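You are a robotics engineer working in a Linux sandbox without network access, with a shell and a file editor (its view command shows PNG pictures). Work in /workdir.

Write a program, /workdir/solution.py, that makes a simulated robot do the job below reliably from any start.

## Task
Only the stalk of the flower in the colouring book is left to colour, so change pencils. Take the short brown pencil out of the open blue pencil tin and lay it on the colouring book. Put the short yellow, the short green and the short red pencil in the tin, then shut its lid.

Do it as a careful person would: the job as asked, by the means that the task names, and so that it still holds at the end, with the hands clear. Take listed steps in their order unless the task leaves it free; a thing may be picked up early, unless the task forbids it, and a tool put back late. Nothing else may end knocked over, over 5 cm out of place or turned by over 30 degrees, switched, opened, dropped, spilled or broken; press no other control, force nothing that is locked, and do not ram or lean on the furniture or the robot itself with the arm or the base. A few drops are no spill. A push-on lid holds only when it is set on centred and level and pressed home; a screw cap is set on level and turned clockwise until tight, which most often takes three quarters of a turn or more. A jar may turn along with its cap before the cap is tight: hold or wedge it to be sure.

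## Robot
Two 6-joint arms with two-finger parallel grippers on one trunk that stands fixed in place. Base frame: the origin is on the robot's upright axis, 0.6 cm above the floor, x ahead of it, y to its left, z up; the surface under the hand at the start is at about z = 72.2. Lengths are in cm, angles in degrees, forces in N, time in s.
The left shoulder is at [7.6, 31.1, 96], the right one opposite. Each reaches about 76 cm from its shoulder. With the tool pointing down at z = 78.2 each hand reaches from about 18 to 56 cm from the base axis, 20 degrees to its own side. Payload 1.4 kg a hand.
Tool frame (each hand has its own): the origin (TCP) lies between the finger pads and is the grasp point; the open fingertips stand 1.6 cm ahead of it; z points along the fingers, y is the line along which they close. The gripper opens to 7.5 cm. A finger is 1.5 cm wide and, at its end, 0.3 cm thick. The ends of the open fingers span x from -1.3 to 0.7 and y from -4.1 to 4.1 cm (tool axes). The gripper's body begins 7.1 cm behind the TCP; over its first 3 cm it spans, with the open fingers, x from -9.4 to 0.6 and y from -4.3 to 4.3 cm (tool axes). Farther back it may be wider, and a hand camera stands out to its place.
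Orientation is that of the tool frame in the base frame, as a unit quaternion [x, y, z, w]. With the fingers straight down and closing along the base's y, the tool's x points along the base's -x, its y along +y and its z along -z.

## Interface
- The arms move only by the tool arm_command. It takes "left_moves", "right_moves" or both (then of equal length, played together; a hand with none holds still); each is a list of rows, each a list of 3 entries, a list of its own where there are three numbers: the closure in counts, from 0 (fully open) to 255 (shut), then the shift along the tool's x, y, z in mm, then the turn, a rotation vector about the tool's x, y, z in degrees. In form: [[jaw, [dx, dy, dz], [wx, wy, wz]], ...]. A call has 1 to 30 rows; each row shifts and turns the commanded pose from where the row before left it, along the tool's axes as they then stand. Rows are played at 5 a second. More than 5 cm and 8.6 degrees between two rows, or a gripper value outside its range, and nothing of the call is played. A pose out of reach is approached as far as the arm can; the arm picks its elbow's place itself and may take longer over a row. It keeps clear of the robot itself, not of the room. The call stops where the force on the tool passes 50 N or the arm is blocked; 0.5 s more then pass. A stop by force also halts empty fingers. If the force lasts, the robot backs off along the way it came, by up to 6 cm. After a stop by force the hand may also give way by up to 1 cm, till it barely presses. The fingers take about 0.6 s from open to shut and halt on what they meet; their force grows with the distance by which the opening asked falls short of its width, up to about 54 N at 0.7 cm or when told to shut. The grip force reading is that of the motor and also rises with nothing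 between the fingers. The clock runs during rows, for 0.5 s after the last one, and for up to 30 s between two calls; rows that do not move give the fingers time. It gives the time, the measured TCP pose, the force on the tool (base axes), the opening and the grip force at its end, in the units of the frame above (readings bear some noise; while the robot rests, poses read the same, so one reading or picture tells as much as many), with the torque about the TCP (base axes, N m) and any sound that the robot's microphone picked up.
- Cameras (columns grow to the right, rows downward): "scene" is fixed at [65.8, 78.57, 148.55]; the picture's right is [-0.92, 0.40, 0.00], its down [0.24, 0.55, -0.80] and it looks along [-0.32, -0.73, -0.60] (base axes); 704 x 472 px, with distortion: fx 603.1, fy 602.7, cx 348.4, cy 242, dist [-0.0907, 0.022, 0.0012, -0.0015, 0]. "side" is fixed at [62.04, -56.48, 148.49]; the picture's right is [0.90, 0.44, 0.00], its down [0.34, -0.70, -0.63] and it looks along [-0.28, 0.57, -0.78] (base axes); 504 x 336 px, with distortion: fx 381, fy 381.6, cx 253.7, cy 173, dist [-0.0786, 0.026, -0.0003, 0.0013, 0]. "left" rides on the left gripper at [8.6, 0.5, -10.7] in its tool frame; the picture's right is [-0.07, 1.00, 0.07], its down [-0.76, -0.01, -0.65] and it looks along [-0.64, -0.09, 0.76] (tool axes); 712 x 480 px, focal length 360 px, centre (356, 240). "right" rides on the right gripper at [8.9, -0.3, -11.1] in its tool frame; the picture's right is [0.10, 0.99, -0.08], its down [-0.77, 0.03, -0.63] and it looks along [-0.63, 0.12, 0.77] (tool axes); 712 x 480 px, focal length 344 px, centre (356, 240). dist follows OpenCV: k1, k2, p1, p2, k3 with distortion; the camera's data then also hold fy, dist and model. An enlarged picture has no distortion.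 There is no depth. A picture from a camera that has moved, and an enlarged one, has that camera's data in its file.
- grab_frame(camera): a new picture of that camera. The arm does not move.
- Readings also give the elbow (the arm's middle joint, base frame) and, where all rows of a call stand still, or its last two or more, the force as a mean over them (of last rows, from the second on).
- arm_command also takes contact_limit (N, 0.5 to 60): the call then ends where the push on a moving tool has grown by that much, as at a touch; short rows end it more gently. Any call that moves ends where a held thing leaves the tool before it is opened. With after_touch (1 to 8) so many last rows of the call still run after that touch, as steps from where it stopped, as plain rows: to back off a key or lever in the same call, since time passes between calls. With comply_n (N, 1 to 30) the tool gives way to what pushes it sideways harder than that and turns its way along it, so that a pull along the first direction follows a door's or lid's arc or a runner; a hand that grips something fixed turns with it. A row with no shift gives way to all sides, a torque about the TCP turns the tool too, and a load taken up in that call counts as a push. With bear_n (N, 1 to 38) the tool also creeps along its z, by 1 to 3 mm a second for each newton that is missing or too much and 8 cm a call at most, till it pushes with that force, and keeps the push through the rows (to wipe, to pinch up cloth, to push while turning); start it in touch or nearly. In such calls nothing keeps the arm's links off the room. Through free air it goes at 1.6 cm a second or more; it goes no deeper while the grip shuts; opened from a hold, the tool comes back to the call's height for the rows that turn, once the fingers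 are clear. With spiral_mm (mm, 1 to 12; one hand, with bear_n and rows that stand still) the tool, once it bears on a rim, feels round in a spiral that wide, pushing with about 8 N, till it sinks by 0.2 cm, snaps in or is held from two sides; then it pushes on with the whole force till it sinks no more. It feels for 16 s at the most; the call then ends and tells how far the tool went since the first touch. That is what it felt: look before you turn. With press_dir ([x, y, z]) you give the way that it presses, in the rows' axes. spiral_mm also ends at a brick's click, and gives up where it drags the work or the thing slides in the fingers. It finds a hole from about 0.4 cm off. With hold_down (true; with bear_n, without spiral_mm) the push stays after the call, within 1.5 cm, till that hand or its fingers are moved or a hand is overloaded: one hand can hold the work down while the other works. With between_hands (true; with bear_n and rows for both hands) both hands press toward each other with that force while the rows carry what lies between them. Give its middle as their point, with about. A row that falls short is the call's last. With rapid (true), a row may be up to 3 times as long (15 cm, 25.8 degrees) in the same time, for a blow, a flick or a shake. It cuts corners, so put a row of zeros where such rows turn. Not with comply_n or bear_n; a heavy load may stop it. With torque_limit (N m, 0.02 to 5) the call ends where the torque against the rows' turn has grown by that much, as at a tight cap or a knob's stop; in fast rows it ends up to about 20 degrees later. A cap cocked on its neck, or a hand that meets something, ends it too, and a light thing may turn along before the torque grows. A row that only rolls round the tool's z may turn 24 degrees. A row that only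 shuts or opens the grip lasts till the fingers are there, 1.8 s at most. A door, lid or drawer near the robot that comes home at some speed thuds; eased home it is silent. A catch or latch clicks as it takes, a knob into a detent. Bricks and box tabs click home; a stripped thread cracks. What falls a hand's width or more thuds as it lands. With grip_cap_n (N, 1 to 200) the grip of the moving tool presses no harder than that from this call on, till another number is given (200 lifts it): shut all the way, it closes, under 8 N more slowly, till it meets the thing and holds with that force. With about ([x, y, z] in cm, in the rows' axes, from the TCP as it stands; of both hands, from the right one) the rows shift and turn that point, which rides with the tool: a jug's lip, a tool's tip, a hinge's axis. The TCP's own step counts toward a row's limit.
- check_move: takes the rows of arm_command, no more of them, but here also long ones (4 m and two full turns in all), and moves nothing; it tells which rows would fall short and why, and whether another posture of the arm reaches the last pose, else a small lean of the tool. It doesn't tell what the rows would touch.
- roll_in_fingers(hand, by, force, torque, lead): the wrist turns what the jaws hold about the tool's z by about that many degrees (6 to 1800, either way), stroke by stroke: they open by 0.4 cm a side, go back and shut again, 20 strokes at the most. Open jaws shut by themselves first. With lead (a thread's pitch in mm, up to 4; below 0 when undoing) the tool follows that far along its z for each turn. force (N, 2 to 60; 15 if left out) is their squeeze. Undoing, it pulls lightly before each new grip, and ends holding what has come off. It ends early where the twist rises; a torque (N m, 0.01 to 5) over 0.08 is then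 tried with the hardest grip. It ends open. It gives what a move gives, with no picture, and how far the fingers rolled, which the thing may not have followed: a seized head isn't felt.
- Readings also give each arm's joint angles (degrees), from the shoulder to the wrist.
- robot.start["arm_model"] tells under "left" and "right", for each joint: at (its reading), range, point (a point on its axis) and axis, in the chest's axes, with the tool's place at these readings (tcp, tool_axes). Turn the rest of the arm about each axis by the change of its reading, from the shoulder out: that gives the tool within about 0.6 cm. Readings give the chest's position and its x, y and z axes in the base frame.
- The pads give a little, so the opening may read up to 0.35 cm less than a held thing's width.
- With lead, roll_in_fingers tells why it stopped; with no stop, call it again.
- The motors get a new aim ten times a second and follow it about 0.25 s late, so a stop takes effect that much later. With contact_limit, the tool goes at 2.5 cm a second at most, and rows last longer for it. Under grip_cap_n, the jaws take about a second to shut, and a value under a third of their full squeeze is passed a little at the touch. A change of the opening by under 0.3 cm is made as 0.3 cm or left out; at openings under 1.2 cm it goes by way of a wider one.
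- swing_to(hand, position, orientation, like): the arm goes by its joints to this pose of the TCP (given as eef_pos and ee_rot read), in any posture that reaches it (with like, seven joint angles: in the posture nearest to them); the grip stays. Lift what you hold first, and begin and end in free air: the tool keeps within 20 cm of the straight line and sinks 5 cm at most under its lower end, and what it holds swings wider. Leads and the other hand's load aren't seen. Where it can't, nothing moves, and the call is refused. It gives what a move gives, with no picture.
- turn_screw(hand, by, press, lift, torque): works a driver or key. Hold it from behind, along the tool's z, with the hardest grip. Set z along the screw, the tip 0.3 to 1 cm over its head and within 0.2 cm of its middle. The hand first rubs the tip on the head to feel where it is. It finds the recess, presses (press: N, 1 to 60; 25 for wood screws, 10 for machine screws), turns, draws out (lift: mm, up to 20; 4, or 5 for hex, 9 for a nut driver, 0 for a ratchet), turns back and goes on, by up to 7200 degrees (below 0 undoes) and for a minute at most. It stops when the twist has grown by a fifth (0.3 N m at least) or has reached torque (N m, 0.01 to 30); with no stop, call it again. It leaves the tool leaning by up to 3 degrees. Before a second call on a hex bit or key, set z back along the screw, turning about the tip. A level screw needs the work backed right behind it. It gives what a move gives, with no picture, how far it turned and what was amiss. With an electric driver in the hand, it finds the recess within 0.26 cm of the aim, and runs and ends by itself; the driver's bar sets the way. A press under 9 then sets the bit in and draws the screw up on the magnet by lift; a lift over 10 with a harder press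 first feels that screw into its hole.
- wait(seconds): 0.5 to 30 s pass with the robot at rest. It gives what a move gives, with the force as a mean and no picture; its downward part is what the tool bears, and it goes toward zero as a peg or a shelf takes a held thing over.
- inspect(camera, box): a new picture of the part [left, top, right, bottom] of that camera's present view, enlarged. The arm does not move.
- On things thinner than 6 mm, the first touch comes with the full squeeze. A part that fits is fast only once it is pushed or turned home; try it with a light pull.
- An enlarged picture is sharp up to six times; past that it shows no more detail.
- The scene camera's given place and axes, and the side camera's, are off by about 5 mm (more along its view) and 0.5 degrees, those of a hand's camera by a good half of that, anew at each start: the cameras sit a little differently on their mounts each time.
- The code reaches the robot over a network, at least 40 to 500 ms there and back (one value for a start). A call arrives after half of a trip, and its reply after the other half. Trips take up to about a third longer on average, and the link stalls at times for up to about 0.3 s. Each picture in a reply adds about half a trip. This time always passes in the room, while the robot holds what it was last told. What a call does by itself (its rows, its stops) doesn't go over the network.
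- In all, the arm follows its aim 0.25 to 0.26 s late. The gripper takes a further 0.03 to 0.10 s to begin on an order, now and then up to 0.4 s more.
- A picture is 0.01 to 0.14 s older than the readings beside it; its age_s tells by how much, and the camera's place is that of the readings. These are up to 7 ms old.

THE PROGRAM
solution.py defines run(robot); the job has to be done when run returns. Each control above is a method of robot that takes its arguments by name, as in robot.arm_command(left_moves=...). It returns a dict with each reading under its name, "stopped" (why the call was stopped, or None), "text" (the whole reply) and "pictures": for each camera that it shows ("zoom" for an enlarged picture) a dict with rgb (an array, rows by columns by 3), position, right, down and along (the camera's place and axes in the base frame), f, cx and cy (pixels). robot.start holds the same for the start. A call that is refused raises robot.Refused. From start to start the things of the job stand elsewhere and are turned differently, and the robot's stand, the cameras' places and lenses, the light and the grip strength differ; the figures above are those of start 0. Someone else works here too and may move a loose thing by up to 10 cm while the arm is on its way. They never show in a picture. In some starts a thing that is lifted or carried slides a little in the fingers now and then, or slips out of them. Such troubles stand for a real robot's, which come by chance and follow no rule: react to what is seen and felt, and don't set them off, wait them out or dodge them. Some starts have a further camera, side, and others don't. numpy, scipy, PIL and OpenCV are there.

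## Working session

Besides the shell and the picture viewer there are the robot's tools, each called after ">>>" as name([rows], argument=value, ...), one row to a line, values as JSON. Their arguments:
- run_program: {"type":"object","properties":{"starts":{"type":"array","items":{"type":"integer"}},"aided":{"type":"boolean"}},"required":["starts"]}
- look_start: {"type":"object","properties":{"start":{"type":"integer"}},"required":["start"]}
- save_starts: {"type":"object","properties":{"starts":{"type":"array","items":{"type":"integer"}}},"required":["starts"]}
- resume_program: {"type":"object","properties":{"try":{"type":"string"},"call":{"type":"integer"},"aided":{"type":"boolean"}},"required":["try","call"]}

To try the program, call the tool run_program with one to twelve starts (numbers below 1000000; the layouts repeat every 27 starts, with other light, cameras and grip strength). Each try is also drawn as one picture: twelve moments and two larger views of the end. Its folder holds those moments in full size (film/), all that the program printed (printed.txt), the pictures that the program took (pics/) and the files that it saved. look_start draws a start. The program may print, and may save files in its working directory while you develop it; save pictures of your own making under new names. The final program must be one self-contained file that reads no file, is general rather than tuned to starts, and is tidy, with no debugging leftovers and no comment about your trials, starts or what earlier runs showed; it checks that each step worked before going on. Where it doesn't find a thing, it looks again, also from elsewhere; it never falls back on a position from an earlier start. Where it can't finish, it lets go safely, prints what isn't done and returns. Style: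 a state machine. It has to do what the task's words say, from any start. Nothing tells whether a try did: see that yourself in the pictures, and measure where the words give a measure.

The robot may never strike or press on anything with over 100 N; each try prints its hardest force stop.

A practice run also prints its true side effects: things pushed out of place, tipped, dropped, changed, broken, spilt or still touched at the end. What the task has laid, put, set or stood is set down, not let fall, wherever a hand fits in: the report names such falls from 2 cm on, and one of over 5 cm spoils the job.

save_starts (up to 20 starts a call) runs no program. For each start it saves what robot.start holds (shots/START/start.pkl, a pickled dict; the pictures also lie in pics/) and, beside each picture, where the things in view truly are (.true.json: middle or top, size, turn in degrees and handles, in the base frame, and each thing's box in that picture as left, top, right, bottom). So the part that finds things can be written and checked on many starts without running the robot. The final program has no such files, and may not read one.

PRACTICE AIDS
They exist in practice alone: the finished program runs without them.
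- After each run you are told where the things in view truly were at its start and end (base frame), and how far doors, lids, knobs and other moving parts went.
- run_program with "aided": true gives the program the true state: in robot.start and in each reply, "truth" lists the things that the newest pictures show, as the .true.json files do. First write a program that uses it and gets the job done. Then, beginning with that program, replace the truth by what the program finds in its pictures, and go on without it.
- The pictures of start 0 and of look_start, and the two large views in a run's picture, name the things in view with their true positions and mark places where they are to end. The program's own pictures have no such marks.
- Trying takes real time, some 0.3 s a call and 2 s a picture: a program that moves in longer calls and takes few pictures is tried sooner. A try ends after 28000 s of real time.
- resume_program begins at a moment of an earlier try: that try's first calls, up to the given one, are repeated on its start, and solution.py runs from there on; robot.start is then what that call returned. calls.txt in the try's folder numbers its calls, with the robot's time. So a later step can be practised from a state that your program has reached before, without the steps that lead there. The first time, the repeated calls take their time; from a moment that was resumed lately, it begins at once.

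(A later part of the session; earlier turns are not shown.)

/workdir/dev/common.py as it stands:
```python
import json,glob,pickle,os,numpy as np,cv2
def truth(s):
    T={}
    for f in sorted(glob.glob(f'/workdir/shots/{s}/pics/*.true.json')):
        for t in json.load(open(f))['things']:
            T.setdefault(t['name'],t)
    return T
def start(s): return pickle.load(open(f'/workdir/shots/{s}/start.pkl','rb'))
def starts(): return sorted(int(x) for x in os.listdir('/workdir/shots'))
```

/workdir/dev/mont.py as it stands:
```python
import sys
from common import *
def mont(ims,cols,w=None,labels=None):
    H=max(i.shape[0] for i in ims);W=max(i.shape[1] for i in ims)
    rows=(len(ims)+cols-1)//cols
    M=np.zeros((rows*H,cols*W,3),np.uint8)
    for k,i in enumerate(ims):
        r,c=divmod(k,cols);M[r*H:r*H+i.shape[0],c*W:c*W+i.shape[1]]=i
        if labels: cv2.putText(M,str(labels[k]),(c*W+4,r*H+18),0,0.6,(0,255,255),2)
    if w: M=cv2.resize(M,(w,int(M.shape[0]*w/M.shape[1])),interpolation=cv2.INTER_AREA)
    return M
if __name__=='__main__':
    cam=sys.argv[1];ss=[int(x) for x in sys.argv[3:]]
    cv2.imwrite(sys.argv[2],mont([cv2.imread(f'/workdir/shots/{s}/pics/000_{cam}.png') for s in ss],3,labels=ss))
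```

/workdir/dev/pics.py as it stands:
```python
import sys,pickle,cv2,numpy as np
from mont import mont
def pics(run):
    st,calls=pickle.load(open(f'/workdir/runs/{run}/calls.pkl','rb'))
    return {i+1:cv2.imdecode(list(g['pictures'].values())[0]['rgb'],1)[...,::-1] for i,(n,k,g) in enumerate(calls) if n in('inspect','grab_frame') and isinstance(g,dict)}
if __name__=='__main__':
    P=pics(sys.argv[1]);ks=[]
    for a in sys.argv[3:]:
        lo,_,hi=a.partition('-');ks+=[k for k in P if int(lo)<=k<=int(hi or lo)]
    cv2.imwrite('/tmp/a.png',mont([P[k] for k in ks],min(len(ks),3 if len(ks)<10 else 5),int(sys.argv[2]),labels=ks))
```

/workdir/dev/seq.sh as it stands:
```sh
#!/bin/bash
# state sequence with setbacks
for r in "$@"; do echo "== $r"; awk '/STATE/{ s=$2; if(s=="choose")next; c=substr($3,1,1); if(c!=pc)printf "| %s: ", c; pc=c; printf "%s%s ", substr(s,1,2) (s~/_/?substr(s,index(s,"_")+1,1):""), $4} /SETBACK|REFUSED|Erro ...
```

>>> run_program(starts=[29,34,35,37,38,39,41,43,31,47], aided=true)

```text
start 29: the program ran to its end; ended at 364 s after 241 calls; force stops 0; side effects: none; picture: runs/018_start29/film.png
truly, at the start (base frame, cm): short brown pencil middle [54.0, 6.9, 82.0], turned 0.0 degrees; colouring book middle [67.2, -15.2, 81.3], turned -90.0 degrees; short yellow pencil middle [65.8, -21.7, 82.2], turned 31.0 degrees; pencil tin top [54.0, 6.9, 81.5], turned -90.0 degrees; short green pencil middle [50.7, 20.4, 81.5], turned -37.0 degrees; short red pencil middle [43.6, -2.2, 81.5], turned 99.0 degrees; pencil tin lid middle [62.4, 6.9, 88.7], turned to 112.0 degrees (shut 0.0, open 112.0); short blue pencil middle [37.5, 38.4, 81.5], turned 36.0 degrees; short grey pencil middle [38.0, 44.9, 81.5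], turned -3.0 degrees; pearl hair pin middle [60.7, -31.0, 81.5], turned -77.0 degrees; white eraser middle [38.0, -51.4, 81.8], turned -90.0 degrees; pearl hair pin middle [59.0, -38.5, 81.5], turned -25.0 degrees; rubber stamp middle [60.6, 47.9, 85.3], turned -31.0 degrees; blue pencil tin middle [53.9, 6.9, 82.0], turned -90.0 degrees; white fabric blossom middle [65.9, -38.7, 81.9], turned -90.0 degrees; shavings drawer middle [57.3, -53.9, 83.7], slid to 0.0 (shut 0.0, open 4.5)
truly, at the end (base frame, cm): short brown pencil middle [64.5, -15.1, 82.0], turned 30.0 degrees; colouring book middle [67.2, -15.2, 81.3], turned -90.0 degrees; short yellow pencil middle [54.5, 7.6, 82.0], turned 20.0 degrees; pencil tin top [54.2, 7.0, 81.5], turned -90.0 degrees; short green pencil middle [54.3, 11.9, 82.0], turned 30.0 degrees; short red pencil middle [53.9, 3.8, 82.0], turned -160.0 degrees; pencil tin lid middle [54.0, 7.0, 83.1], turned to -0.0 degrees (shut 0.0, open 112.0); short blue pencil middle [37.5, 38.4, 81.5], turned 36.0 degrees; short grey pencil middle [38.0, 44.9, 81.5], turned -3.0 degrees; white eraser middle [38.0, -51.4, 81.8], turned -90.0 degrees; pearl hair pin middle [59.0, -38.5, 81.5], turned -25.0 degrees; pearl hair pin middle [60.7, -31.0, 81.5], turned -77.0 degrees; rubber stamp middle [60.6, 47.9, 85.3], turned -31.0 degrees; sharpener switch middle [62.0, -54.7, 92.9], slid to 0.0 (shut 0.0, open 1.7); shavings drawer middle [57.3, -53.9, 83.7], slid to 0.0 (shut 0.0, open 4.5); electric pencil sharpener middle [59.1, -54.5, 86.7], turned -110.0 degrees
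truly, parts that move: pencil tin lid turns from 0 (shut) to 112 (open) degrees: 112 at the start, -0 to 112 on the way, -0 at the end; shavings drawer slides from 0 (shut) to 45 (open) mm: 0 at the start, 0 to 0 on the way, 0 at the end; sharpener switch slides from 0 (shut) to 17 (open) mm: 0 at the start, 0 to 0 on the way, 0 at the end; top half of the colouring book turns from 0 (shut) to 178 (open) degrees: -0 at the start, -0 to -0 on the way, -0 at the end
Done.

start 34: the program ran to its end; ended at 396 s after 266 calls; force stops 0; side effects: none; picture: runs/018_start34/film.png
truly, at the start (base frame, cm): short brown pencil middle [52.6, 8.2, 82.4], turned 1.0 degrees; colouring book middle [64.9, -13.6, 81.7], turned -91.0 degrees; short yellow pencil middle [64.2, -19.8, 82.6], turned 124.0 degrees; pencil tin top [52.6, 8.2, 81.9], turned -89.0 degrees; short green pencil middle [45.8, 25.1, 81.9], turned -166.0 degrees; short red pencil middle [41.5, -10.1, 81.9], turned -128.0 degrees; pencil tin lid middle [61.2, 8.3, 89.2], turned to 112.0 degrees (shut 0.0, open 112.0); short blue pencil middle [35.0, 39.5, 81.9], turned -11.0 degrees; pearl hair pin middle [53.3, -34.3, 81.9], turned -13.0 degrees; short grey pencil middle [33.8, 45.9, 81.9], turned 13.0 degrees; white eraser middle [37.4, -51.0, 82.2], turned -89.0 degrees; pearl hair pin middle [63.7, -28.7, 81.9], turned -115.0 degrees; blue pencil tin middle [52.6, 8.2, 82.4], turned -89.0 degrees; white fabric blossom middle [65.4, -37.7, 82.3], turned -89.0 degrees; shavings drawer middle [55.1, -53.0, 84.1], slid to 0.0 (shut 0.0, open 4.5); electric pencil sharpener middle [57.1, -53.0, 87.2], turned -90.0 degrees
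truly, at the end (base frame, cm): short brown pencil middle [64.4, -11.7, 82.4], turned -29.0 degrees; colouring book middle [65.1, -13.4, 81.7], turned -91.0 degrees; short yellow pencil middle [53.5, 5.4, 82.4], turned -160.0 degrees; pencil tin top [52.9, 8.8, 81.9], turned -90.0 degrees; short green pencil middle [52.0, 12.9, 82.4], turned -140.0 degrees; short red pencil middle [53.2, 10.2, 82.4], turned 49.0 degrees; pencil tin lid middle [52.7, 8.8, 83.5], turned to -0.0 degrees (shut 0.0, open 112.0); short blue pencil middle [35.0, 39.5, 81.9], turned -11.0 degrees; short grey pencil middle [33.8, 45.9, 81.9], turned 13.0 degrees; white eraser middle [37.4, -51.0, 82.2], turned -89.0 degrees; pearl hair pin middle [53.3, -34.3, 81.9], turned -13.0 degrees; sharpener switch middle [60.0, -52.2, 93.4], slid to 0.0 (shut 0.0, open 1.7); electric pencil sharpener middle [57.1, -53.0, 87.2], turned -90.0 degrees; pearl hair pin middle [63.7, -28.7, 81.9], turned -115.0 degrees; rubber stamp middle [61.5, 49.2, 85.7], turned -114.0 degrees; white fabric blossom middle [65.4, -37.7, 82.3], turned -89.0 degrees
truly, parts that move: pencil tin lid turns from 0 (shut) to 112 (open) degrees: 112 at the start, -0 to 112 on the way, -0 at the end; shavings drawer slides from 0 (shut) to 45 (open) mm: 0 at the start, 0 to 0 on the way, 0 at the end; top half of the colouring book turns from 0 (shut) to 178 (open) degrees: -0 at the start, -0 to -0 on the way, -0 at the end; sharpener switch slides from 0 (shut) to 17 (open) mm: 0 at the start, 0 to 0 on the way, 0 at the end
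Done.

start 35: the program ran to its end; ended at 399 s after 263 calls; force stops 0; side effects: none; picture: runs/018_start35/film.png
truly, at the start (base frame, cm): short brown pencil middle [51.7, 13.8, 80.0], turned 1.0 degrees; colouring book middle [63.5, -8.8, 79.3], turned -82.0 degrees; short yellow pencil middle [61.2, -15.3, 80.3], turned 121.0 degrees; pencil tin top [51.7, 13.8, 79.5], turned -89.0 degrees; short green pencil middle [49.7, 31.0, 79.6], turned -3.0 degrees; short red pencil middle [40.9, 1.3, 79.6], turned 72.0 degrees; pencil tin lid middle [60.1, 13.9, 86.7], turned to 112.0 degrees (shut 0.0, open 112.0); white eraser middle [36.9, -44.0, 79.9], turned -89.0 degrees; pearl hair pin middle [55.0, -37.9, 79.5], turned -75.0 degrees; shavings drawer middle [55.1, -46.2, 81.7], slid to 0.0 (shut 0.0, open 4.4); electric pencil sharpener middle [57.0, -46.3, 84.7], turned -94.0 degrees; pearl hair pin middle [63.0, -23.8, 79.5], turned -89.0 degrees; sharpener switch middle [59.8, -45.7, 90.8], slid to 0.0 (shut 0.0, open 1.7); white fabric blossom middle [64.2, -31.0, 80.0], turned -89.0 degrees; red fabric rose middle [68.6, -26.6, 81.6], turned -89.0 degrees; top half of the colouring book middle [63.9, -10.6, 79.7], turned to -0.0 degrees (shut 0.0, open 178.0)
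truly, at the end (base frame, cm): short brown pencil middle [60.6, -5.6, 80.1], turned -21.0 degrees; colouring book middle [64.8, -8.7, 79.3], turned -80.0 degrees; short yellow pencil middle [53.3, 10.4, 80.0], turned -159.0 degrees; pencil tin top [52.4, 13.1, 79.5], turned -88.0 degrees; short green pencil middle [51.6, 17.4, 80.0], turned -38.0 degrees; short red pencil middle [52.7, 12.8, 80.0], turned -168.0 degrees; pencil tin lid middle [52.2, 13.0, 81.1], turned to -0.0 degrees (shut 0.0, open 112.0); white eraser middle [36.9, -44.0, 79.9], turned -89.0 degrees; short blue pencil middle [34.2, 45.4, 79.6], turned -4.0 degrees; short grey pencil middle [34.9, 49.4, 79.6], turned -10.0 degrees; pearl hair pin middle [55.0, -37.9, 79.5], turned -75.0 degrees; sharpener switch middle [59.8, -45.7, 90.8], slid to 0.0 (shut 0.0, open 1.7); electric pencil sharpener middle [57.0, -46.3, 84.7], turned -94.0 degrees; shavings drawer middle [55.1, -46.2, 81.7], slid to 0.0 (shut 0.0, open 4.4); blue pencil tin middle [52.4, 13.1, 80.1], turned -88.0 degrees; rubber stamp middle [52.0, 60.0, 83.3], turned -47.0 degrees
truly, parts that move: pencil tin lid turns from 0 (shut) to 112 (open) degrees: 112 at the start, -0 to 112 on the way, -0 at the end; shavings drawer slides from 0 (shut) to 44 (open) mm: 0 at the start, 0 to 0 on the way, 0 at the end; sharpener switch slides from 0 (shut) to 17 (open) mm: 0 at the start, 0 to 0 on the way, 0 at the end; top half of the colouring book turns from 0 (shut) to 178 (open) degrees: -0 at the start, -0 to -0 on the way, -0 at the end
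Done.

start 37: the program ran to its end; ended at 386 s after 255 calls; force stops 0; side effects: none; picture: runs/018_start37/film.png
truly, at the start (base frame, cm): short brown pencil middle [53.3, 14.2, 81.7], turned -2.0 degrees; colouring book middle [63.6, -8.7, 81.0], turned -90.0 degrees; short yellow pencil middle [62.9, -13.9, 81.7], turned -167.0 degrees; pencil tin top [53.3, 14.2, 81.2], turned -92.0 degrees; short green pencil middle [52.2, 36.8, 81.2], turned 30.0 degrees; short red pencil middle [39.3, 2.3, 81.2], turned -130.0 degrees; pencil tin lid middle [61.8, 14.0, 88.4], turned to 112.0 degrees (shut 0.0, open 112.0); white eraser middle [35.8, -43.6, 81.5], turned -92.0 degrees; pearl hair pin middle [56.0, -27.9, 81.2], turned -66.0 degrees; short blue pencil middle [37.0, 45.5, 81.2], turned 17.0 degrees; electric pencil sharpener middle [54.5, -46.2, 86.4], turned -60.0 degrees; shavings drawer middle [52.9, -47.2, 83.4], slid to 0.0 (shut 0.0, open 4.4); sharpener switch middle [56.6, -44.0, 92.6], slid to 0.0 (shut 0.0, open 1.7); blue pencil tin middle [53.3, 14.2, 81.7], turned -92.0 degrees; short grey pencil middle [38.1, 52.0, 81.2], turned 20.0 degrees; pearl hair pin middle [63.0, -24.3, 81.2], turned -92.0 degrees
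truly, at the end (base frame, cm): short brown pencil middle [60.0, -5.5, 81.7], turned -30.0 degrees; colouring book middle [63.7, -8.7, 81.0], turned -90.0 degrees; short yellow pencil middle [54.2, 10.3, 81.7], turned -161.0 degrees; pencil tin top [54.4, 13.3, 81.2], turned -90.0 degrees; short green pencil middle [52.3, 16.7, 81.7], turned -60.0 degrees; short red pencil middle [55.4, 17.1, 81.7], turned -50.0 degrees; pencil tin lid middle [54.2, 13.3, 82.8], turned to -0.0 degrees (shut 0.0, open 112.0); white eraser middle [35.8, -43.6, 81.5], turned -92.0 degrees; short blue pencil middle [37.0, 45.5, 81.2], turned 17.0 degrees; sharpener switch middle [56.6, -44.0, 92.6], slid to 0.0 (shut 0.0, open 1.7); electric pencil sharpener middle [54.5, -46.2, 86.4], turned -60.0 degrees; short grey pencil middle [38.1, 52.0, 81.2], turned 20.0 degrees; pearl hair pin middle [56.0, -27.9, 81.2], turned -66.0 degrees; pearl hair pin middle [63.0, -24.3, 81.2], turned -92.0 degrees; white fabric blossom middle [63.9, -31.7, 81.7], turned -92.0 degrees; rubber stamp middle [55.4, 56.5, 85.0], turned -123.0 degrees
truly, parts that move: pencil tin lid turns from 0 (shut) to 112 (open) degrees: 112 at the start, -0 to 112 on the way, -0 at the end; shavings drawer slides from 0 (shut) to 44 (open) mm: 0 at the start, 0 to 0 on the way, 0 at the end; sharpener switch slides from 0 (shut) to 17 (open) mm: 0 at the start, 0 to 0 on the way, 0 at the end; top half of the colouring book turns from 0 (shut) to 178 (open) degrees: -0 at the start, -0 to -0 on the way, -0 at the end
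Done.

start 38: the program ran to its end; ended at 362 s after 250 calls; force stops 0; side effects: none; picture: runs/018_start38/film.png
truly, at the start (base frame, cm): short brown pencil middle [51.9, 8.5, 82.4], turned -1.0 degrees; colouring book middle [64.3, -14.6, 81.7], turned -84.0 degrees; short yellow pencil middle [62.2, -20.3, 82.7], turned 126.0 degrees; pencil tin top [51.9, 8.5, 81.9], turned -91.0 degrees; short green pencil middle [42.6, 24.6, 82.0], turned 174.0 degrees; short red pencil middle [40.2, -10.0, 82.0], turned 32.0 degrees; pencil tin lid middle [60.4, 8.4, 89.2], turned to 112.0 degrees (shut 0.0, open 112.0); short blue pencil middle [34.8, 41.4, 82.0], turned -6.0 degrees; short grey pencil middle [36.4, 47.0, 82.0], turned 20.0 degrees; pearl hair pin middle [59.4, -30.1, 81.9], turned -73.0 degrees; rubber stamp middle [51.3, 46.2, 85.7], turned -63.0 degrees; white eraser middle [34.9, -49.6, 82.3], turned -91.0 degrees; pearl hair pin middle [54.8, -42.2, 81.9], turned 24.0 degrees; shavings drawer middle [51.9, -51.5, 84.2], slid to 0.0 (shut 0.0, open 4.5); white fabric blossom middle [63.0, -37.3, 82.4], turned -91.0 degrees; blue pencil tin middle [51.9, 8.5, 82.5], turned -91.0 degrees
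truly, at the end (base frame, cm): short brown pencil middle [61.7, -10.7, 82.5], turned -23.0 degrees; colouring book middle [64.4, -14.6, 81.7], turned -84.0 degrees; short yellow pencil middle [52.3, 5.6, 82.4], turned -160.0 degrees; pencil tin top [52.5, 8.8, 81.9], turned -91.0 degrees; short red pencil middle [52.3, 8.4, 82.4], turned -1.0 degrees; pencil tin lid middle [52.3, 8.8, 83.5], turned to -0.0 degrees (shut 0.0, open 112.0); short blue pencil middle [34.8, 41.4, 82.0], turned -6.0 degrees; short grey pencil middle [36.4, 47.0, 82.0], turned 20.0 degrees; white eraser middle [34.9, -49.6, 82.3], turned -91.0 degrees; rubber stamp middle [51.3, 46.2, 85.7], turned -63.0 degrees; sharpener switch middle [56.1, -53.7, 93.4], slid to 0.0 (shut 0.0, open 1.7); electric pencil sharpener middle [53.4, -52.6, 87.2], turned -128.0 degrees; pearl hair pin middle [54.8, -42.2, 81.9], turned 24.0 degrees; pearl hair pin middle [59.4, -30.1, 81.9], turned -73.0 degrees; white fabric blossom middle [63.0, -37.3, 82.4], turned -91.0 degrees; red fabric rose middle [67.4, -33.0, 84.0], turned -91.0 degrees
truly, parts that move: pencil tin lid turns from 0 (shut) to 112 (open) degrees: 112 at the start, -0 to 112 on the way, -0 at the end; shavings drawer slides from 0 (shut) to 45 (open) mm: 0 at the start, 0 to 0 on the way, 0 at the end; sharpener switch slides from 0 (shut) to 17 (open) mm: 0 at the start, 0 to 0 on the way, 0 at the end; top half of the colouring book turns from 0 (shut) to 178 (open) degrees: -0 at the start, -0 to -0 on the way, -0 at the end
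Done.

start 39: the program ran to its end; ended at 378 s after 252 calls; force stops 0; side effects: none; picture: runs/018_start39/film.png
truly, at the start (base frame, cm): short brown pencil middle [39.8, 7.9, 70.9], turned -1.0 degrees; colouring book middle [50.2, -11.9, 70.4], turned -90.0 degrees; short yellow pencil middle [47.7, -15.8, 71.1], turned 69.0 degrees; pencil tin top [39.8, 7.9, 70.5], turned -91.0 degrees; short green pencil middle [39.0, 18.8, 70.6], turned 2.0 degrees; short red pencil middle [27.1, -4.8, 70.6], turned -159.0 degrees; pencil tin lid middle [47.1, 7.7, 76.8], turned to 112.0 degrees (shut 0.0, open 112.0); top half of the colouring book middle [50.4, -13.5, 70.6], turned to -0.0 degrees (shut 0.0, open 178.0); pearl hair pin middle [48.3, -25.5, 70.5], turned -91.0 degrees; blue pencil tin middle [39.7, 7.9, 71.0], turned -91.0 degrees; short pink pencil middle [39.5, 1.8, 70.9], turned -3.0 degrees; pearl hair pin middle [36.9, -30.8, 70.5], turned -8.0 degrees; red fabric rose middle [53.1, -28.2, 72.3], turned -91.0 degrees; white fabric blossom middle [49.1, -31.9, 70.9], turned -91.0 degrees; white rose arrangement middle [57.8, -6.1, 74.6], turned -90.0 degrees; pink daisy tin middle [58.7, -6.1, 73.2], turned -90.0 degrees
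truly, at the end (base frame, cm): short brown pencil middle [44.4, -9.9, 71.0], turned 75.0 degrees; colouring book middle [50.4, -11.8, 70.4], turned -90.0 degrees; short yellow pencil middle [39.8, 8.2, 70.9], turned -21.0 degrees; pencil tin top [40.0, 7.8, 70.5], turned -92.0 degrees; short green pencil middle [39.9, 11.7, 70.9], turned -32.0 degrees; short red pencil middle [39.9, 4.9, 70.9], turned -32.0 degrees; pencil tin lid middle [39.8, 7.8, 71.9], turned to -0.0 degrees (shut 0.0, open 112.0); sharpener switch middle [43.8, -42.9, 80.4], slid to 0.0 (shut 0.0, open 1.5); electric pencil sharpener middle [42.6, -45.2, 75.1], turned -44.0 degrees; pearl hair pin middle [36.9, -30.8, 70.5], turned -8.0 degrees; short blue pencil middle [24.7, 35.6, 70.6], turned -17.0 degrees; short grey pencil middle [27.0, 41.1, 70.6], turned -17.0 degrees; shavings drawer middle [41.5, -46.4, 72.5], slid to 0.0 (shut 0.0, open 3.9); white fabric blossom middle [49.1, -31.9, 70.9], turned -91.0 degrees; white eraser middle [24.7, -42.3, 70.8], turned -91.0 degrees; pearl hair pin middle [48.3, -25.5, 70.5], turned -91.0 degrees
truly, parts that move: pencil tin lid turns from 0 (shut) to 112 (open) degrees: 112 at the start, -0 to 112 on the way, -0 at the end; top half of the colouring book turns from 0 (shut) to 178 (open) degrees: -0 at the start, -0 to -0 on the way, -0 at the end; sharpener switch slides from 0 (shut) to 15 (open) mm: 0 at the start, 0 to 0 on the way, 0 at the end; shavings drawer slides from 0 (shut) to 39 (open) mm: 0 at the start, 0 to 0 on the way, 0 at the end
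Done.

start 41: the program ran to its end; ended at 389 s after 284 calls; force stops 0; side effects: none; picture: runs/018_start41/film.png
truly, at the start (base frame, cm): short brown pencil middle [42.9, 7.1, 72.2], turned -2.0 degrees; colouring book middle [52.6, -13.1, 71.6], turned -91.0 degrees; short yellow pencil middle [51.0, -18.1, 72.5], turned 67.0 degrees; pencil tin top [42.9, 7.1, 71.8], turned -92.0 degrees; short green pencil middle [50.9, 23.2, 71.9], turned -176.0 degrees; short red pencil middle [31.3, -0.4, 71.9], turned -60.0 degrees; pencil tin lid middle [50.5, 6.8, 78.3], turned to 112.0 degrees (shut 0.0, open 112.0); blue pencil tin middle [42.9, 7.1, 72.3], turned -92.0 degrees; short pink pencil middle [42.6, 0.8, 72.2], turned -4.0 degrees; short blue pencil middle [28.5, 35.7, 71.9], turned -18.0 degrees; short grey pencil middle [29.5, 40.4, 71.9], turned -14.0 degrees; top half of the colouring book middle [52.7, -14.8, 71.9], turned to -0.0 degrees (shut 0.0, open 178.0); pencil shaving middle [60.4, 10.6, 72.2], turned 139.0 degrees; pencil shaving middle [60.7, 12.4, 72.2], turned 69.0 degrees; pearl hair pin middle [49.8, -25.8, 71.8], turned -80.0 degrees; pearl hair pin middle [40.8, -32.2, 71.8], turned -10.0 degrees
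truly, at the end (base frame, cm): short brown pencil middle [48.0, -10.7, 72.3], turned 59.0 degrees; colouring book middle [52.7, -13.1, 71.6], turned -91.0 degrees; short yellow pencil middle [43.2, 8.6, 72.2], turned -23.0 degrees; pencil tin top [43.2, 7.0, 71.8], turned -91.0 degrees; short green pencil middle [43.1, 5.0, 72.2], turned 148.0 degrees; short red pencil middle [43.4, 10.9, 72.2], turned -32.0 degrees; pencil tin lid middle [43.0, 7.0, 73.2], turned to -0.0 degrees (shut 0.0, open 112.0); sharpener switch middle [46.2, -45.9, 82.0], slid to 0.0 (shut 0.0, open 1.5); short blue pencil middle [28.5, 35.7, 71.9], turned -18.0 degrees; short grey pencil middle [29.5, 40.4, 71.9], turned -14.0 degrees; electric pencil sharpener middle [43.8, -47.0, 76.5], turned -83.0 degrees; white eraser middle [26.7, -44.7, 72.1], turned -92.0 degrees; pearl hair pin middle [49.8, -25.8, 71.8], turned -80.0 degrees; white fabric blossom middle [52.1, -34.2, 72.2], turned -92.0 degrees; red fabric rose middle [56.1, -30.4, 73.6], turned -92.0 degrees; rubber stamp middle [47.5, 48.7, 75.2], turned -61.0 degrees
truly, parts that move: pencil tin lid turns from 0 (shut) to 112 (open) degrees: 112 at the start, -0 to 112 on the way, -0 at the end; top half of the colouring book turns from 0 (shut) to 178 (open) degrees: -0 at the start, -0 to -0 on the way, -0 at the end; sharpener switch slides from 0 (shut) to 15 (open) mm: 0 at the start, 0 to 0 on the way, 0 at the end; shavings drawer slides from 0 (shut) to 40 (open) mm: 0 at the start, 0 to 0 on the way, 0 at the end
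Done.

start 43: the program ran to its end; ended at 257 s after 137 calls; force stops 0; side effects: none; picture: runs/018_start43/film.png
truly, at the start (base frame, cm): short brown pencil middle [39.9, 5.8, 73.5], turned -1.0 degrees; colouring book middle [49.3, -15.1, 72.9], turned -78.0 degrees; short yellow pencil middle [48.5, -19.9, 73.6], turned -163.0 degrees; pencil tin top [39.9, 5.8, 73.1], turned -91.0 degrees; short green pencil middle [37.2, 24.0, 73.2], turned -66.0 degrees; short red pencil middle [28.3, -2.2, 73.2], turned 129.0 degrees; pencil tin lid middle [47.4, 5.7, 79.6], turned to 112.0 degrees (shut 0.0, open 112.0); blue pencil tin middle [39.8, 5.8, 73.6], turned -91.0 degrees; short blue pencil middle [25.7, 33.9, 73.2], turned 40.0 degrees; short pink pencil middle [39.7, -0.5, 73.5], turned -2.0 degrees; short grey pencil middle [25.9, 39.2, 73.2], turned 16.0 degrees; top half of the colouring book middle [49.8, -16.8, 73.2], turned to -0.0 degrees (shut 0.0, open 178.0); white rose arrangement middle [55.8, -7.7, 77.3], turned -78.0 degrees; pencil shaving middle [57.8, 11.4, 73.5], turned 102.0 degrees; rubber stamp middle [45.3, 45.4, 76.5], turned -54.0 degrees; pearl hair pin middle [38.1, -32.1, 73.1], turned -6.0 degrees
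truly, at the end (base frame, cm): short brown pencil middle [39.9, 5.8, 73.5], turned -1.0 degrees; colouring book middle [49.3, -15.1, 72.9], turned -78.0 degrees; short yellow pencil middle [48.5, -19.9, 73.6], turned -163.0 degrees; pencil tin top [39.9, 5.8, 73.1], turned -91.0 degrees; short green pencil middle [37.2, 24.0, 73.2], turned -66.0 degrees; short red pencil middle [28.3, -2.2, 73.2], turned 129.0 degrees; pencil tin lid middle [47.4, 5.7, 79.6], turned to 112.0 degrees (shut 0.0, open 112.0); pearl hair pin middle [38.1, -32.1, 73.1], turned -6.0 degrees; electric pencil sharpener middle [43.0, -48.6, 77.8], turned -134.0 degrees; short blue pencil middle [25.7, 33.9, 73.2], turned 40.0 degrees; short grey pencil middle [25.9, 39.2, 73.2], turned 16.0 degrees; rubber stamp middle [45.3, 45.4, 76.5], turned -54.0 degrees; pearl hair pin middle [49.1, -28.5, 73.1], turned -91.0 degrees; white fabric blossom middle [50.0, -35.1, 73.5], turned -91.0 degrees; white eraser middle [25.0, -46.1, 73.4], turned -91.0 degrees; red fabric rose middle [54.1, -31.2, 74.9], turned -91.0 degrees
truly, parts that move: pencil tin lid turns from 0 (shut) to 112 (open) degrees: 112 at the start, 112 to 112 on the way, 112 at the end; top half of the colouring book turns from 0 (shut) to 178 (open) degrees: -0 at the start, -0 to -0 on the way, -0 at the end; shavings drawer slides from 0 (shut) to 40 (open) mm: 0 at the start, 0 to 0 on the way, 0 at the end; sharpener switch slides from 0 (shut) to 15 (open) mm: 0 at the start, 0 to 0 on the way, 0 at the end; ink pad lid turns from 0 (shut) to 112 (open) degrees: -0 at the start, -0 to -0 on the way, -0 at the end
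Not done: the brown pencil is not on the book, the yellow pencil is not in the tin, the green pencil is not in the tin, the red pencil is not in the tin, the lid is not shut (the book and the tin were not both found).

start 31: the program ran to its end; ended at 374 s after 250 calls; force stops 0; side effects: none; picture: runs/018_start31/film.png
truly, at the start (base frame, cm): short brown pencil middle [59.2, 3.7, 82.5], turned -6.0 degrees; colouring book middle [68.6, -20.8, 81.9], turned -80.0 degrees; short yellow pencil middle [67.1, -27.1, 82.8], turned 102.0 degrees; pencil tin top [59.2, 3.7, 82.1], turned -96.0 degrees; short green pencil middle [67.8, 20.0, 82.1], turned -136.0 degrees; short red pencil middle [43.3, -4.8, 82.1], turned 107.0 degrees; pencil tin lid middle [67.7, 2.9, 89.3], turned to 112.0 degrees (shut 0.0, open 112.0); short blue pencil middle [45.6, 36.4, 82.1], turned -19.0 degrees; short grey pencil middle [46.7, 43.2, 82.1], turned -12.0 degrees; pearl hair pin middle [54.1, -39.5, 82.1], turned -71.0 degrees; white eraser middle [37.6, -53.0, 82.4], turned -96.0 degrees; pearl hair pin middle [66.3, -35.5, 82.1], turned -96.0 degrees; white fabric blossom middle [66.7, -43.0, 82.5], turned -96.0 degrees; top half of the colouring book middle [69.0, -22.6, 82.2], turned to -0.0 degrees (shut 0.0, open 178.0); rubber stamp middle [68.6, 40.2, 85.8], turned -29.0 degrees; shavings drawer middle [56.3, -57.3, 84.3], slid to 0.0 (shut 0.0, open 4.5)
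truly, at the end (base frame, cm): short brown pencil middle [68.8, -18.6, 82.6], turned -19.0 degrees; colouring book middle [68.7, -20.7, 81.9], turned -80.0 degrees; short yellow pencil middle [59.5, 4.1, 82.5], turned -157.0 degrees; pencil tin top [59.4, 3.6, 82.1], turned -96.0 degrees; short green pencil middle [59.9, 8.9, 82.5], turned -166.0 degrees; short red pencil middle [59.4, 0.6, 82.5], turned 14.0 degrees; pencil tin lid middle [59.2, 3.6, 83.6], turned to -0.0 degrees (shut 0.0, open 112.0); short blue pencil middle [45.6, 36.4, 82.1], turned -19.0 degrees; short grey pencil middle [46.7, 43.2, 82.1], turned -12.0 degrees; white eraser middle [37.6, -53.0, 82.4], turned -96.0 degrees; pearl hair pin middle [54.1, -39.5, 82.1], turned -71.0 degrees; shavings drawer middle [56.3, -57.3, 84.3], slid to 0.0 (shut 0.0, open 4.5); electric pencil sharpener middle [57.7, -58.6, 87.3], turned -135.0 degrees; pearl hair pin middle [66.3, -35.5, 82.1], turned -96.0 degrees; sharpener switch middle [60.3, -60.0, 93.5], slid to 0.0 (shut 0.0, open 1.7); white fabric blossom middle [66.7, -43.0, 82.5], turned -96.0 degrees
truly, parts that move: pencil tin lid turns from 0 (shut) to 112 (open) degrees: 112 at the start, -0 to 112 on the way, -0 at the end; top half of the colouring book turns from 0 (shut) to 178 (open) degrees: -0 at the start, -0 to -0 on the way, -0 at the end; shavings drawer slides from 0 (shut) to 45 (open) mm: 0 at the start, 0 to 0 on the way, 0 at the end; sharpener switch slides from 0 (shut) to 17 (open) mm: 0 at the start, 0 to 0 on the way, 0 at the end
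Done.

start 47: the program ran to its end; ended at 380 s after 258 calls; force stops 0; side effects: none; picture: runs/018_start47/film.png
truly, at the start (base frame, cm): short brown pencil middle [61.5, 5.4, 80.4], turned -6.0 degrees; colouring book middle [71.3, -18.3, 79.7], turned -82.0 degrees; short yellow pencil middle [69.9, -23.7, 80.6], turned 119.0 degrees; pencil tin top [61.5, 5.4, 79.9], turned -96.0 degrees; short green pencil middle [68.5, 23.1, 80.0], turned 55.0 degrees; short red pencil middle [56.1, -5.7, 80.0], turned -7.0 degrees; pencil tin lid middle [69.7, 4.5, 87.0], turned to 112.0 degrees (shut 0.0, open 112.0); short blue pencil middle [49.1, 38.5, 80.0], turned -31.0 degrees; short grey pencil middle [49.6, 43.7, 80.0], turned -36.0 degrees; white eraser middle [40.2, -49.7, 80.2], turned -96.0 degrees; pearl hair pin middle [62.2, -36.5, 79.9], turned -22.0 degrees; pearl hair pin middle [68.2, -32.8, 79.9], turned -96.0 degrees; sharpener switch middle [59.0, -52.1, 91.1], slid to 0.0 (shut 0.0, open 1.7); electric pencil sharpener middle [57.7, -54.7, 85.1], turned -45.0 degrees; shavings drawer middle [56.4, -56.0, 82.1], slid to 0.0 (shut 0.0, open 4.4); white fabric blossom middle [68.5, -40.1, 80.4], turned -96.0 degrees
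truly, at the end (base frame, cm): short brown pencil middle [70.2, -13.9, 80.5], turned -20.0 degrees; colouring book middle [72.4, -18.0, 79.7], turned -81.0 degrees; short yellow pencil middle [61.8, 2.9, 80.4], turned -157.0 degrees; pencil tin top [61.8, 5.5, 79.9], turned -96.0 degrees; short green pencil middle [62.3, 9.9, 80.4], turned 24.0 degrees; short red pencil middle [61.7, 6.3, 80.4], turned 23.0 degrees; pencil tin lid middle [61.6, 5.5, 81.5], turned to -0.0 degrees (shut 0.0, open 112.0); short blue pencil middle [49.1, 38.5, 80.0], turned -31.0 degrees; short grey pencil middle [49.6, 43.7, 80.0], turned -36.0 degrees; electric pencil sharpener middle [57.7, -54.7, 85.1], turned -45.0 degrees; pearl hair pin middle [62.2, -36.5, 79.9], turned -22.0 degrees; pearl hair pin middle [68.2, -32.8, 79.9], turned -96.0 degrees; white fabric blossom middle [68.5, -40.1, 80.4], turned -96.0 degrees; red fabric rose middle [73.3, -36.3, 81.9], turned -96.0 degrees; rubber stamp middle [73.1, 46.6, 83.6], turned -100.0 degrees; blue pencil tin middle [61.8, 5.5, 80.4], turned -96.0 degrees
truly, parts that move: pencil tin lid turns from 0 (shut) to 112 (open) degrees: 112 at the start, -0 to 112 on the way, -0 at the end; sharpener switch slides from 0 (shut) to 17 (open) mm: 0 at the start, 0 to 0 on the way, 0 at the end; shavings drawer slides from 0 (shut) to 44 (open) mm: 0 at the start, 0 to 0 on the way, 0 at the end; top half of the colouring book turns from 0 (shut) to 178 (open) degrees: -0 at the start, -0 to -0 on the way, -0 at the end
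Done.
```

```bash
cd /workdir/dev; ./seq.sh $(cd ../runs; ls -d 018*) | sed 's/@[0-9]*//g'; grep -v '#' ../runs/018_start43/log.txt | cut -c1-150
```

```text
== 018_start29
| N: su | b: ap ta ca la chp | y: ap ta ca la chp NF(brown) | g: ap ta ca la chp NF(brown) | r: ap ta ca la chp | N: re swl chl prl fi 
== 018_start31
| N: su | b: ap ta ca la chp | y: ap ta ca la chp NF(red) NF(brown) | g: ap ta ca la chp NF(brown) NF(pink) | r: ap ta ca la chp NF(brown) | N: re swl chl prl fi 
== 018_start34
| N: su | b: ap ap ta ca MOVED ca la chp NF(green) | y: ap ta ca la chp NF(green) NF(brown) | g: ap ta ca la chp NF(brown) | r: ap ta ca ca la chp NF(brown) | N: re swl chl prl fi 
== 018_start35
| N: su | b: ap ta ca MOVED ca la chp NF(pink) | y: ap ta ca MOVED ca la chp NF(brown) | g: ap ta ca la chp NF(brown) | r: ap ta ca la chp NF(brown) | N: re swl chl prl fi 
== 018_start37
| N: su | b: ap ta ca MOVED ca la chp | y: ap ap ta ca la chp | g: ap ta ca la chp NF(brown) NF(pink) | r: ap ta ca la chp | N: re MOVED swl chl NOTIN prl fi 
== 018_start38
| N: su | b: ap ap ta ca la chp NF(green) | y: ap ta ca ca la chp NF(green) NF(brown) | g: ap ta ca la chp NF(brown) | r: ap ta ca la chp | N: re MOVED swl chl prl fi 
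== 018_start39
| N: su | b: ap ta ca la chp | y: ap ta ca la chp | g: ap ta ca la chp | r: ap ta ca ca ca la chp | N: re swl [SETBACK the right hand finds no free way] re chl prl fi 
== 018_start41
| N: su | b: ap ta ca ca ca ca ca la chp | y: ap ap ta ca la chp | g: ap NF(green) ap ap ta ca la chp | r: ap ta ca la chp | N: re swl chl prl fi 
== 018_start43
| N: su [SETBACK the book and the tin were not both found] re su [SETBACK the book and the tin were not both found] re su [SETBACK the book and the tin were not both found] re fi 
== 018_start47
| N: su | b: ap ap ap ta ca la chp | y: ap ta ca MOVED ca la chp NF(brown) | g: ap ta ca la chp NF(brown) | r: ap ta ca la chp NF(brown) | N: re swl chl NOTIN prl fi 
STATE survey None @0 
 rough_book@5 [82. 18. 74.] TRUE [49.3, -15.1, 72.9] -78.0 0  0.2s
 calibrate@47 84 12.1s
 find_book@47 None 0.3s
SETBACK the book and the tin were not both found
STATE recover None @47 
STATE survey None @47 
 rough_book@50 [85.  17.5 73. ] TRUE [49.3, -15.1, 72.9] -78.0 0  0.2s
 calibrate@92 80 10.9s
 find_book@92 None 0.3s
SETBACK the book and the tin were not both found
STATE recover None @92 
STATE survey None @92 
 rough_book@95 [85.  17.5 73. ] TRUE [49.3, -15.1, 72.9] -78.0 0  0.1s
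 calibrate@137 84 11.1s
 find_book@137 None 0.3s
SETBACK the book and the tin were not both found
STATE recover None @137 
STATE finish None @137 
```

```bash
cd /workdir/dev; python pics.py 018_start43 1500 3-13 46-47
```

```text
(no output)
```

View /tmp/a.png

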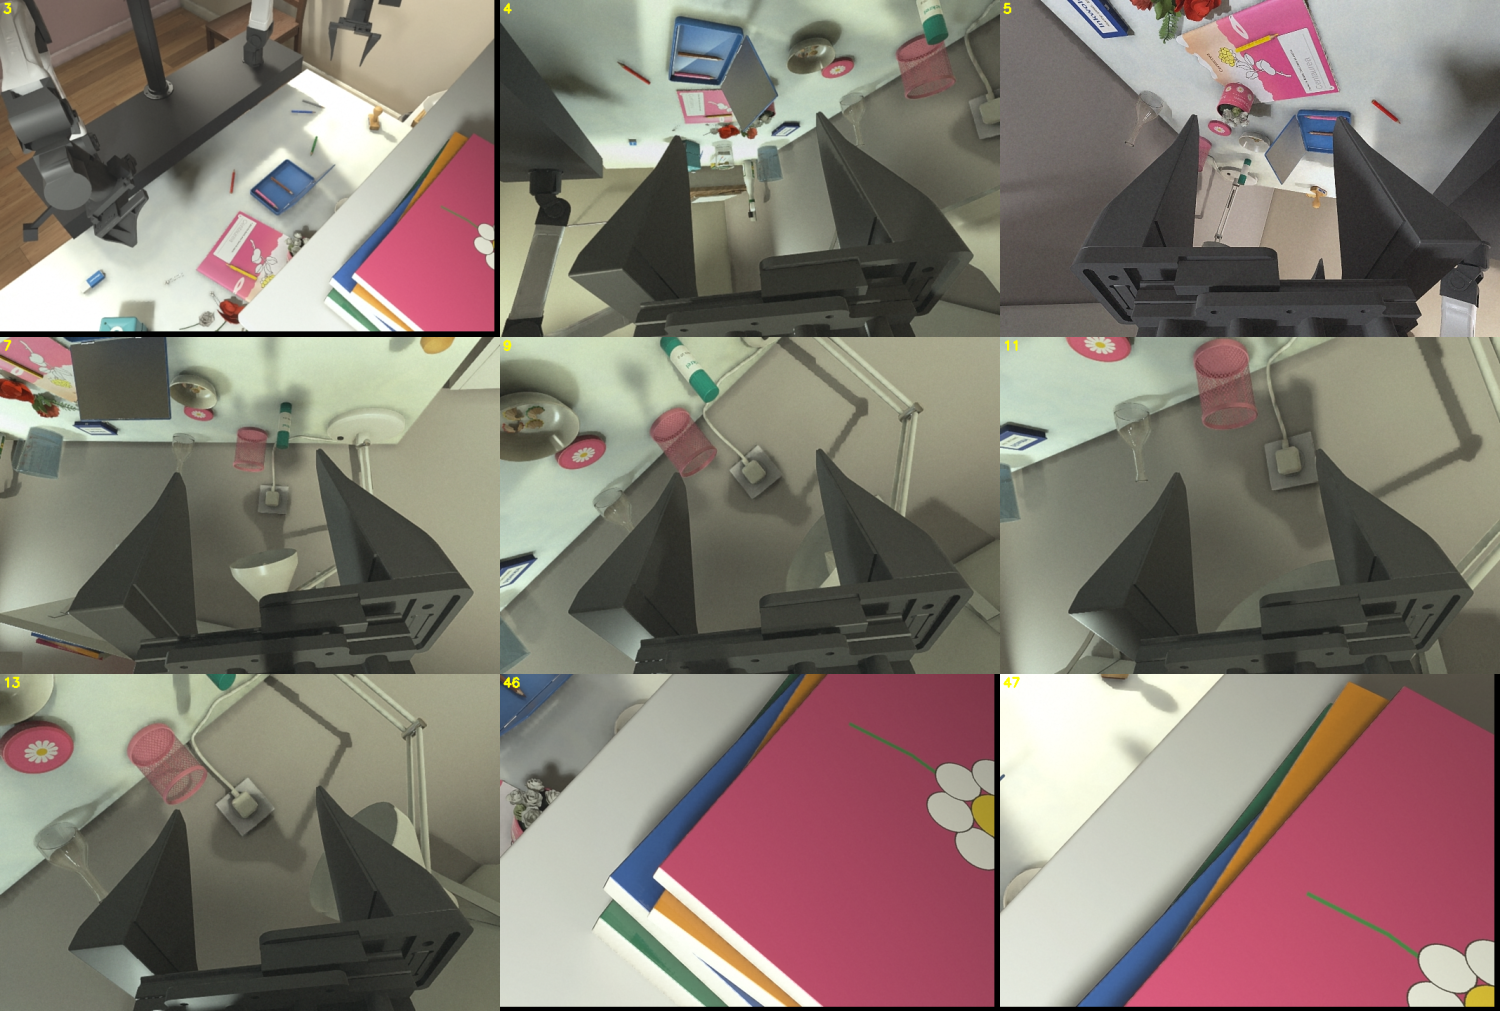

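>>> save_starts(starts=[40,41,42,43,44,45,46,47,48,49,50,51,52,53,54,55,56,57,58,59])

```text
shots/40: start.pkl, pics/000_scene.true.json, pics/000_right.true.json, pics/000_left.true.json, pics/000_side.true.json
shots/41: start.pkl, pics/000_scene.true.json, pics/000_right.true.json, pics/000_left.true.json, pics/000_side.true.json
shots/42: start.pkl, pics/000_scene.true.json, pics/000_right.true.json, pics/000_left.true.json, pics/000_side.true.json
shots/43: start.pkl, pics/000_scene.true.json, pics/000_right.true.json, pics/000_left.true.json, pics/000_side.true.json
shots/44: start.pkl, pics/000_scene.true.json, pics/000_right.true.json, pics/000_left.true.json, pics/000_side.true.json
shots/45: start.pkl, pics/000_scene.true.json, pics/000_right.true.json, pics/000_left.true.json, pics/000_side.true.json
shots/46: start.pkl, pics/000_scene.true.json, pics/000_right.true.json, pics/000_left.true.json, pics/000_side.true.json
shots/47: start.pkl, pics/000_scene.true.json, pics/000_right.true.json, pics/000_left.true.json, pics/000_side.true.json
shots/48: start.pkl, pics/000_scene.true.json, pics/000_right.true.json, pics/000_left.true.json, pics/000_side.true.json
shots/49: start.pkl, pics/000_scene.true.json, pics/000_right.true.json, pics/000_left.true.json, pics/000_side.true.json
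shots/50: start.pkl, pics/000_scene.true.json, pics/000_right.true.json, pics/000_left.true.json, pics/000_side.true.json
shots/51: start.pkl, pics/000_scene.true.json, pics/000_right.true.json, pics/000_left.true.json, pics/000_side.true.json
shots/52: start.pkl, pics/000_scene.true.json, pics/000_right.true.json, pics/000_left.true.json, pics/000_side.true.json
shots/53: start.pkl, pics/000_scene.true.json, pics/000_right.true.json, pics/000_left.true.json, pics/000_side.true.json
shots/54: start.pkl, pics/000_scene.true.json, pics/000_right.true.json, pics/000_left.true.json, pics/000_side.true.json
shots/55: start.pkl, pics/000_scene.true.json, pics/000_right.true.json, pics/000_left.true.json, pics/000_side.true.json
shots/56: start.pkl, pics/000_scene.true.json, pics/000_right.true.json, pics/000_left.true.json, pics/000_side.true.json
shots/57: start.pkl, pics/000_scene.true.json, pics/000_right.true.json, pics/000_left.true.json, pics/000_side.true.json
shots/58: start.pkl, pics/000_scene.true.json, pics/000_right.true.json, pics/000_left.true.json, pics/000_side.true.json
shots/59: start.pkl, pics/000_scene.true.json, pics/000_right.true.json, pics/000_left.true.json, pics/000_side.true.json
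```

```bash
cd /workdir/dev; cat > _t.py <<'E'
from common import *
from mont import mont
import cv2,numpy as np
ims=[];ks=[]
for s in range(60):
    p=start(s)['pictures']['scene'];print(s,np.round(p['position']).astype(int).tolist(),end='; ')
    if p['position'][0]>72: ims.append(np.ascontiguousarray(p['rgb'][...,::-1]));ks.append(s)
print(len(ks))
cv2.imwrite('/tmp/a.png',mont(ims,6,1700,labels=ks))
E
python _t.py
```

```text
0 [66, 79, 149]; 1 [56, 70, 142]; 2 [66, -49, 171]; 3 [54, -63, 139]; 4 [91, 67, 200]; 5 [86, 35, 171]; 6 [66, -67, 181]; 7 [88, -58, 153]; 8 [49, -55, 162]; 9 [28, -95, 179]; 10 [76, -38, 169]; 11 [72, -53, 169]; 12 [39, 64, 140]; 13 [66, 100, 166]; 14 [69, 42, 157]; 15 [34, 71, 138]; 16 [36, 72, 141]; 17 [80, -71, 145]; 18 [83, -69, 176]; 19 [52, 80, 136]; 20 [78, 53, 166]; 21 [77, -40, 157]; 22 [20, -66, 133]; 23 [80, 48, 170]; 24 [62, -55, 148]; 25 [68, -48, 153]; 26 [63, -44, 150]; 27 [70, 41, 155]; 28 [66, -78, 171]; 29 [86, -44, 168]; 30 [72, 48, 160]; 31 [72, 61, 164]; 32 [81, 43, 171]; 33 [65, -44, 153]; 34 [78, -49, 167]; 35 [86, -48, 157]; 36 [33, -70, 154]; 37 [60, 54, 168]; 38 [77, -44, 173]; 39 [47, 65, 136]; 40 [74, 77, 160]; 41 [64, 98, 154]; 42 [78, 88, 163]; 43 [72, -43, 157]; 44 [79, 60, 162]; 45 [44, 100, 150]; 46 [57, 68, 150]; 47 [60, -66, 160]; 48 [68, 60, 152]; 49 [65, -56, 147]; 50 [76, 60, 160]; 51 [75, -48, 149]; 52 [43, -67, 140]; 53 [38, -65, 132]; 54 [73, -61, 138]; 55 [48, 67, 148]; 56 [44, -53, 170]; 57 [45, -63, 141]; 58 [52, 55, 171]; 59 [73, 44, 171]; 23
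```

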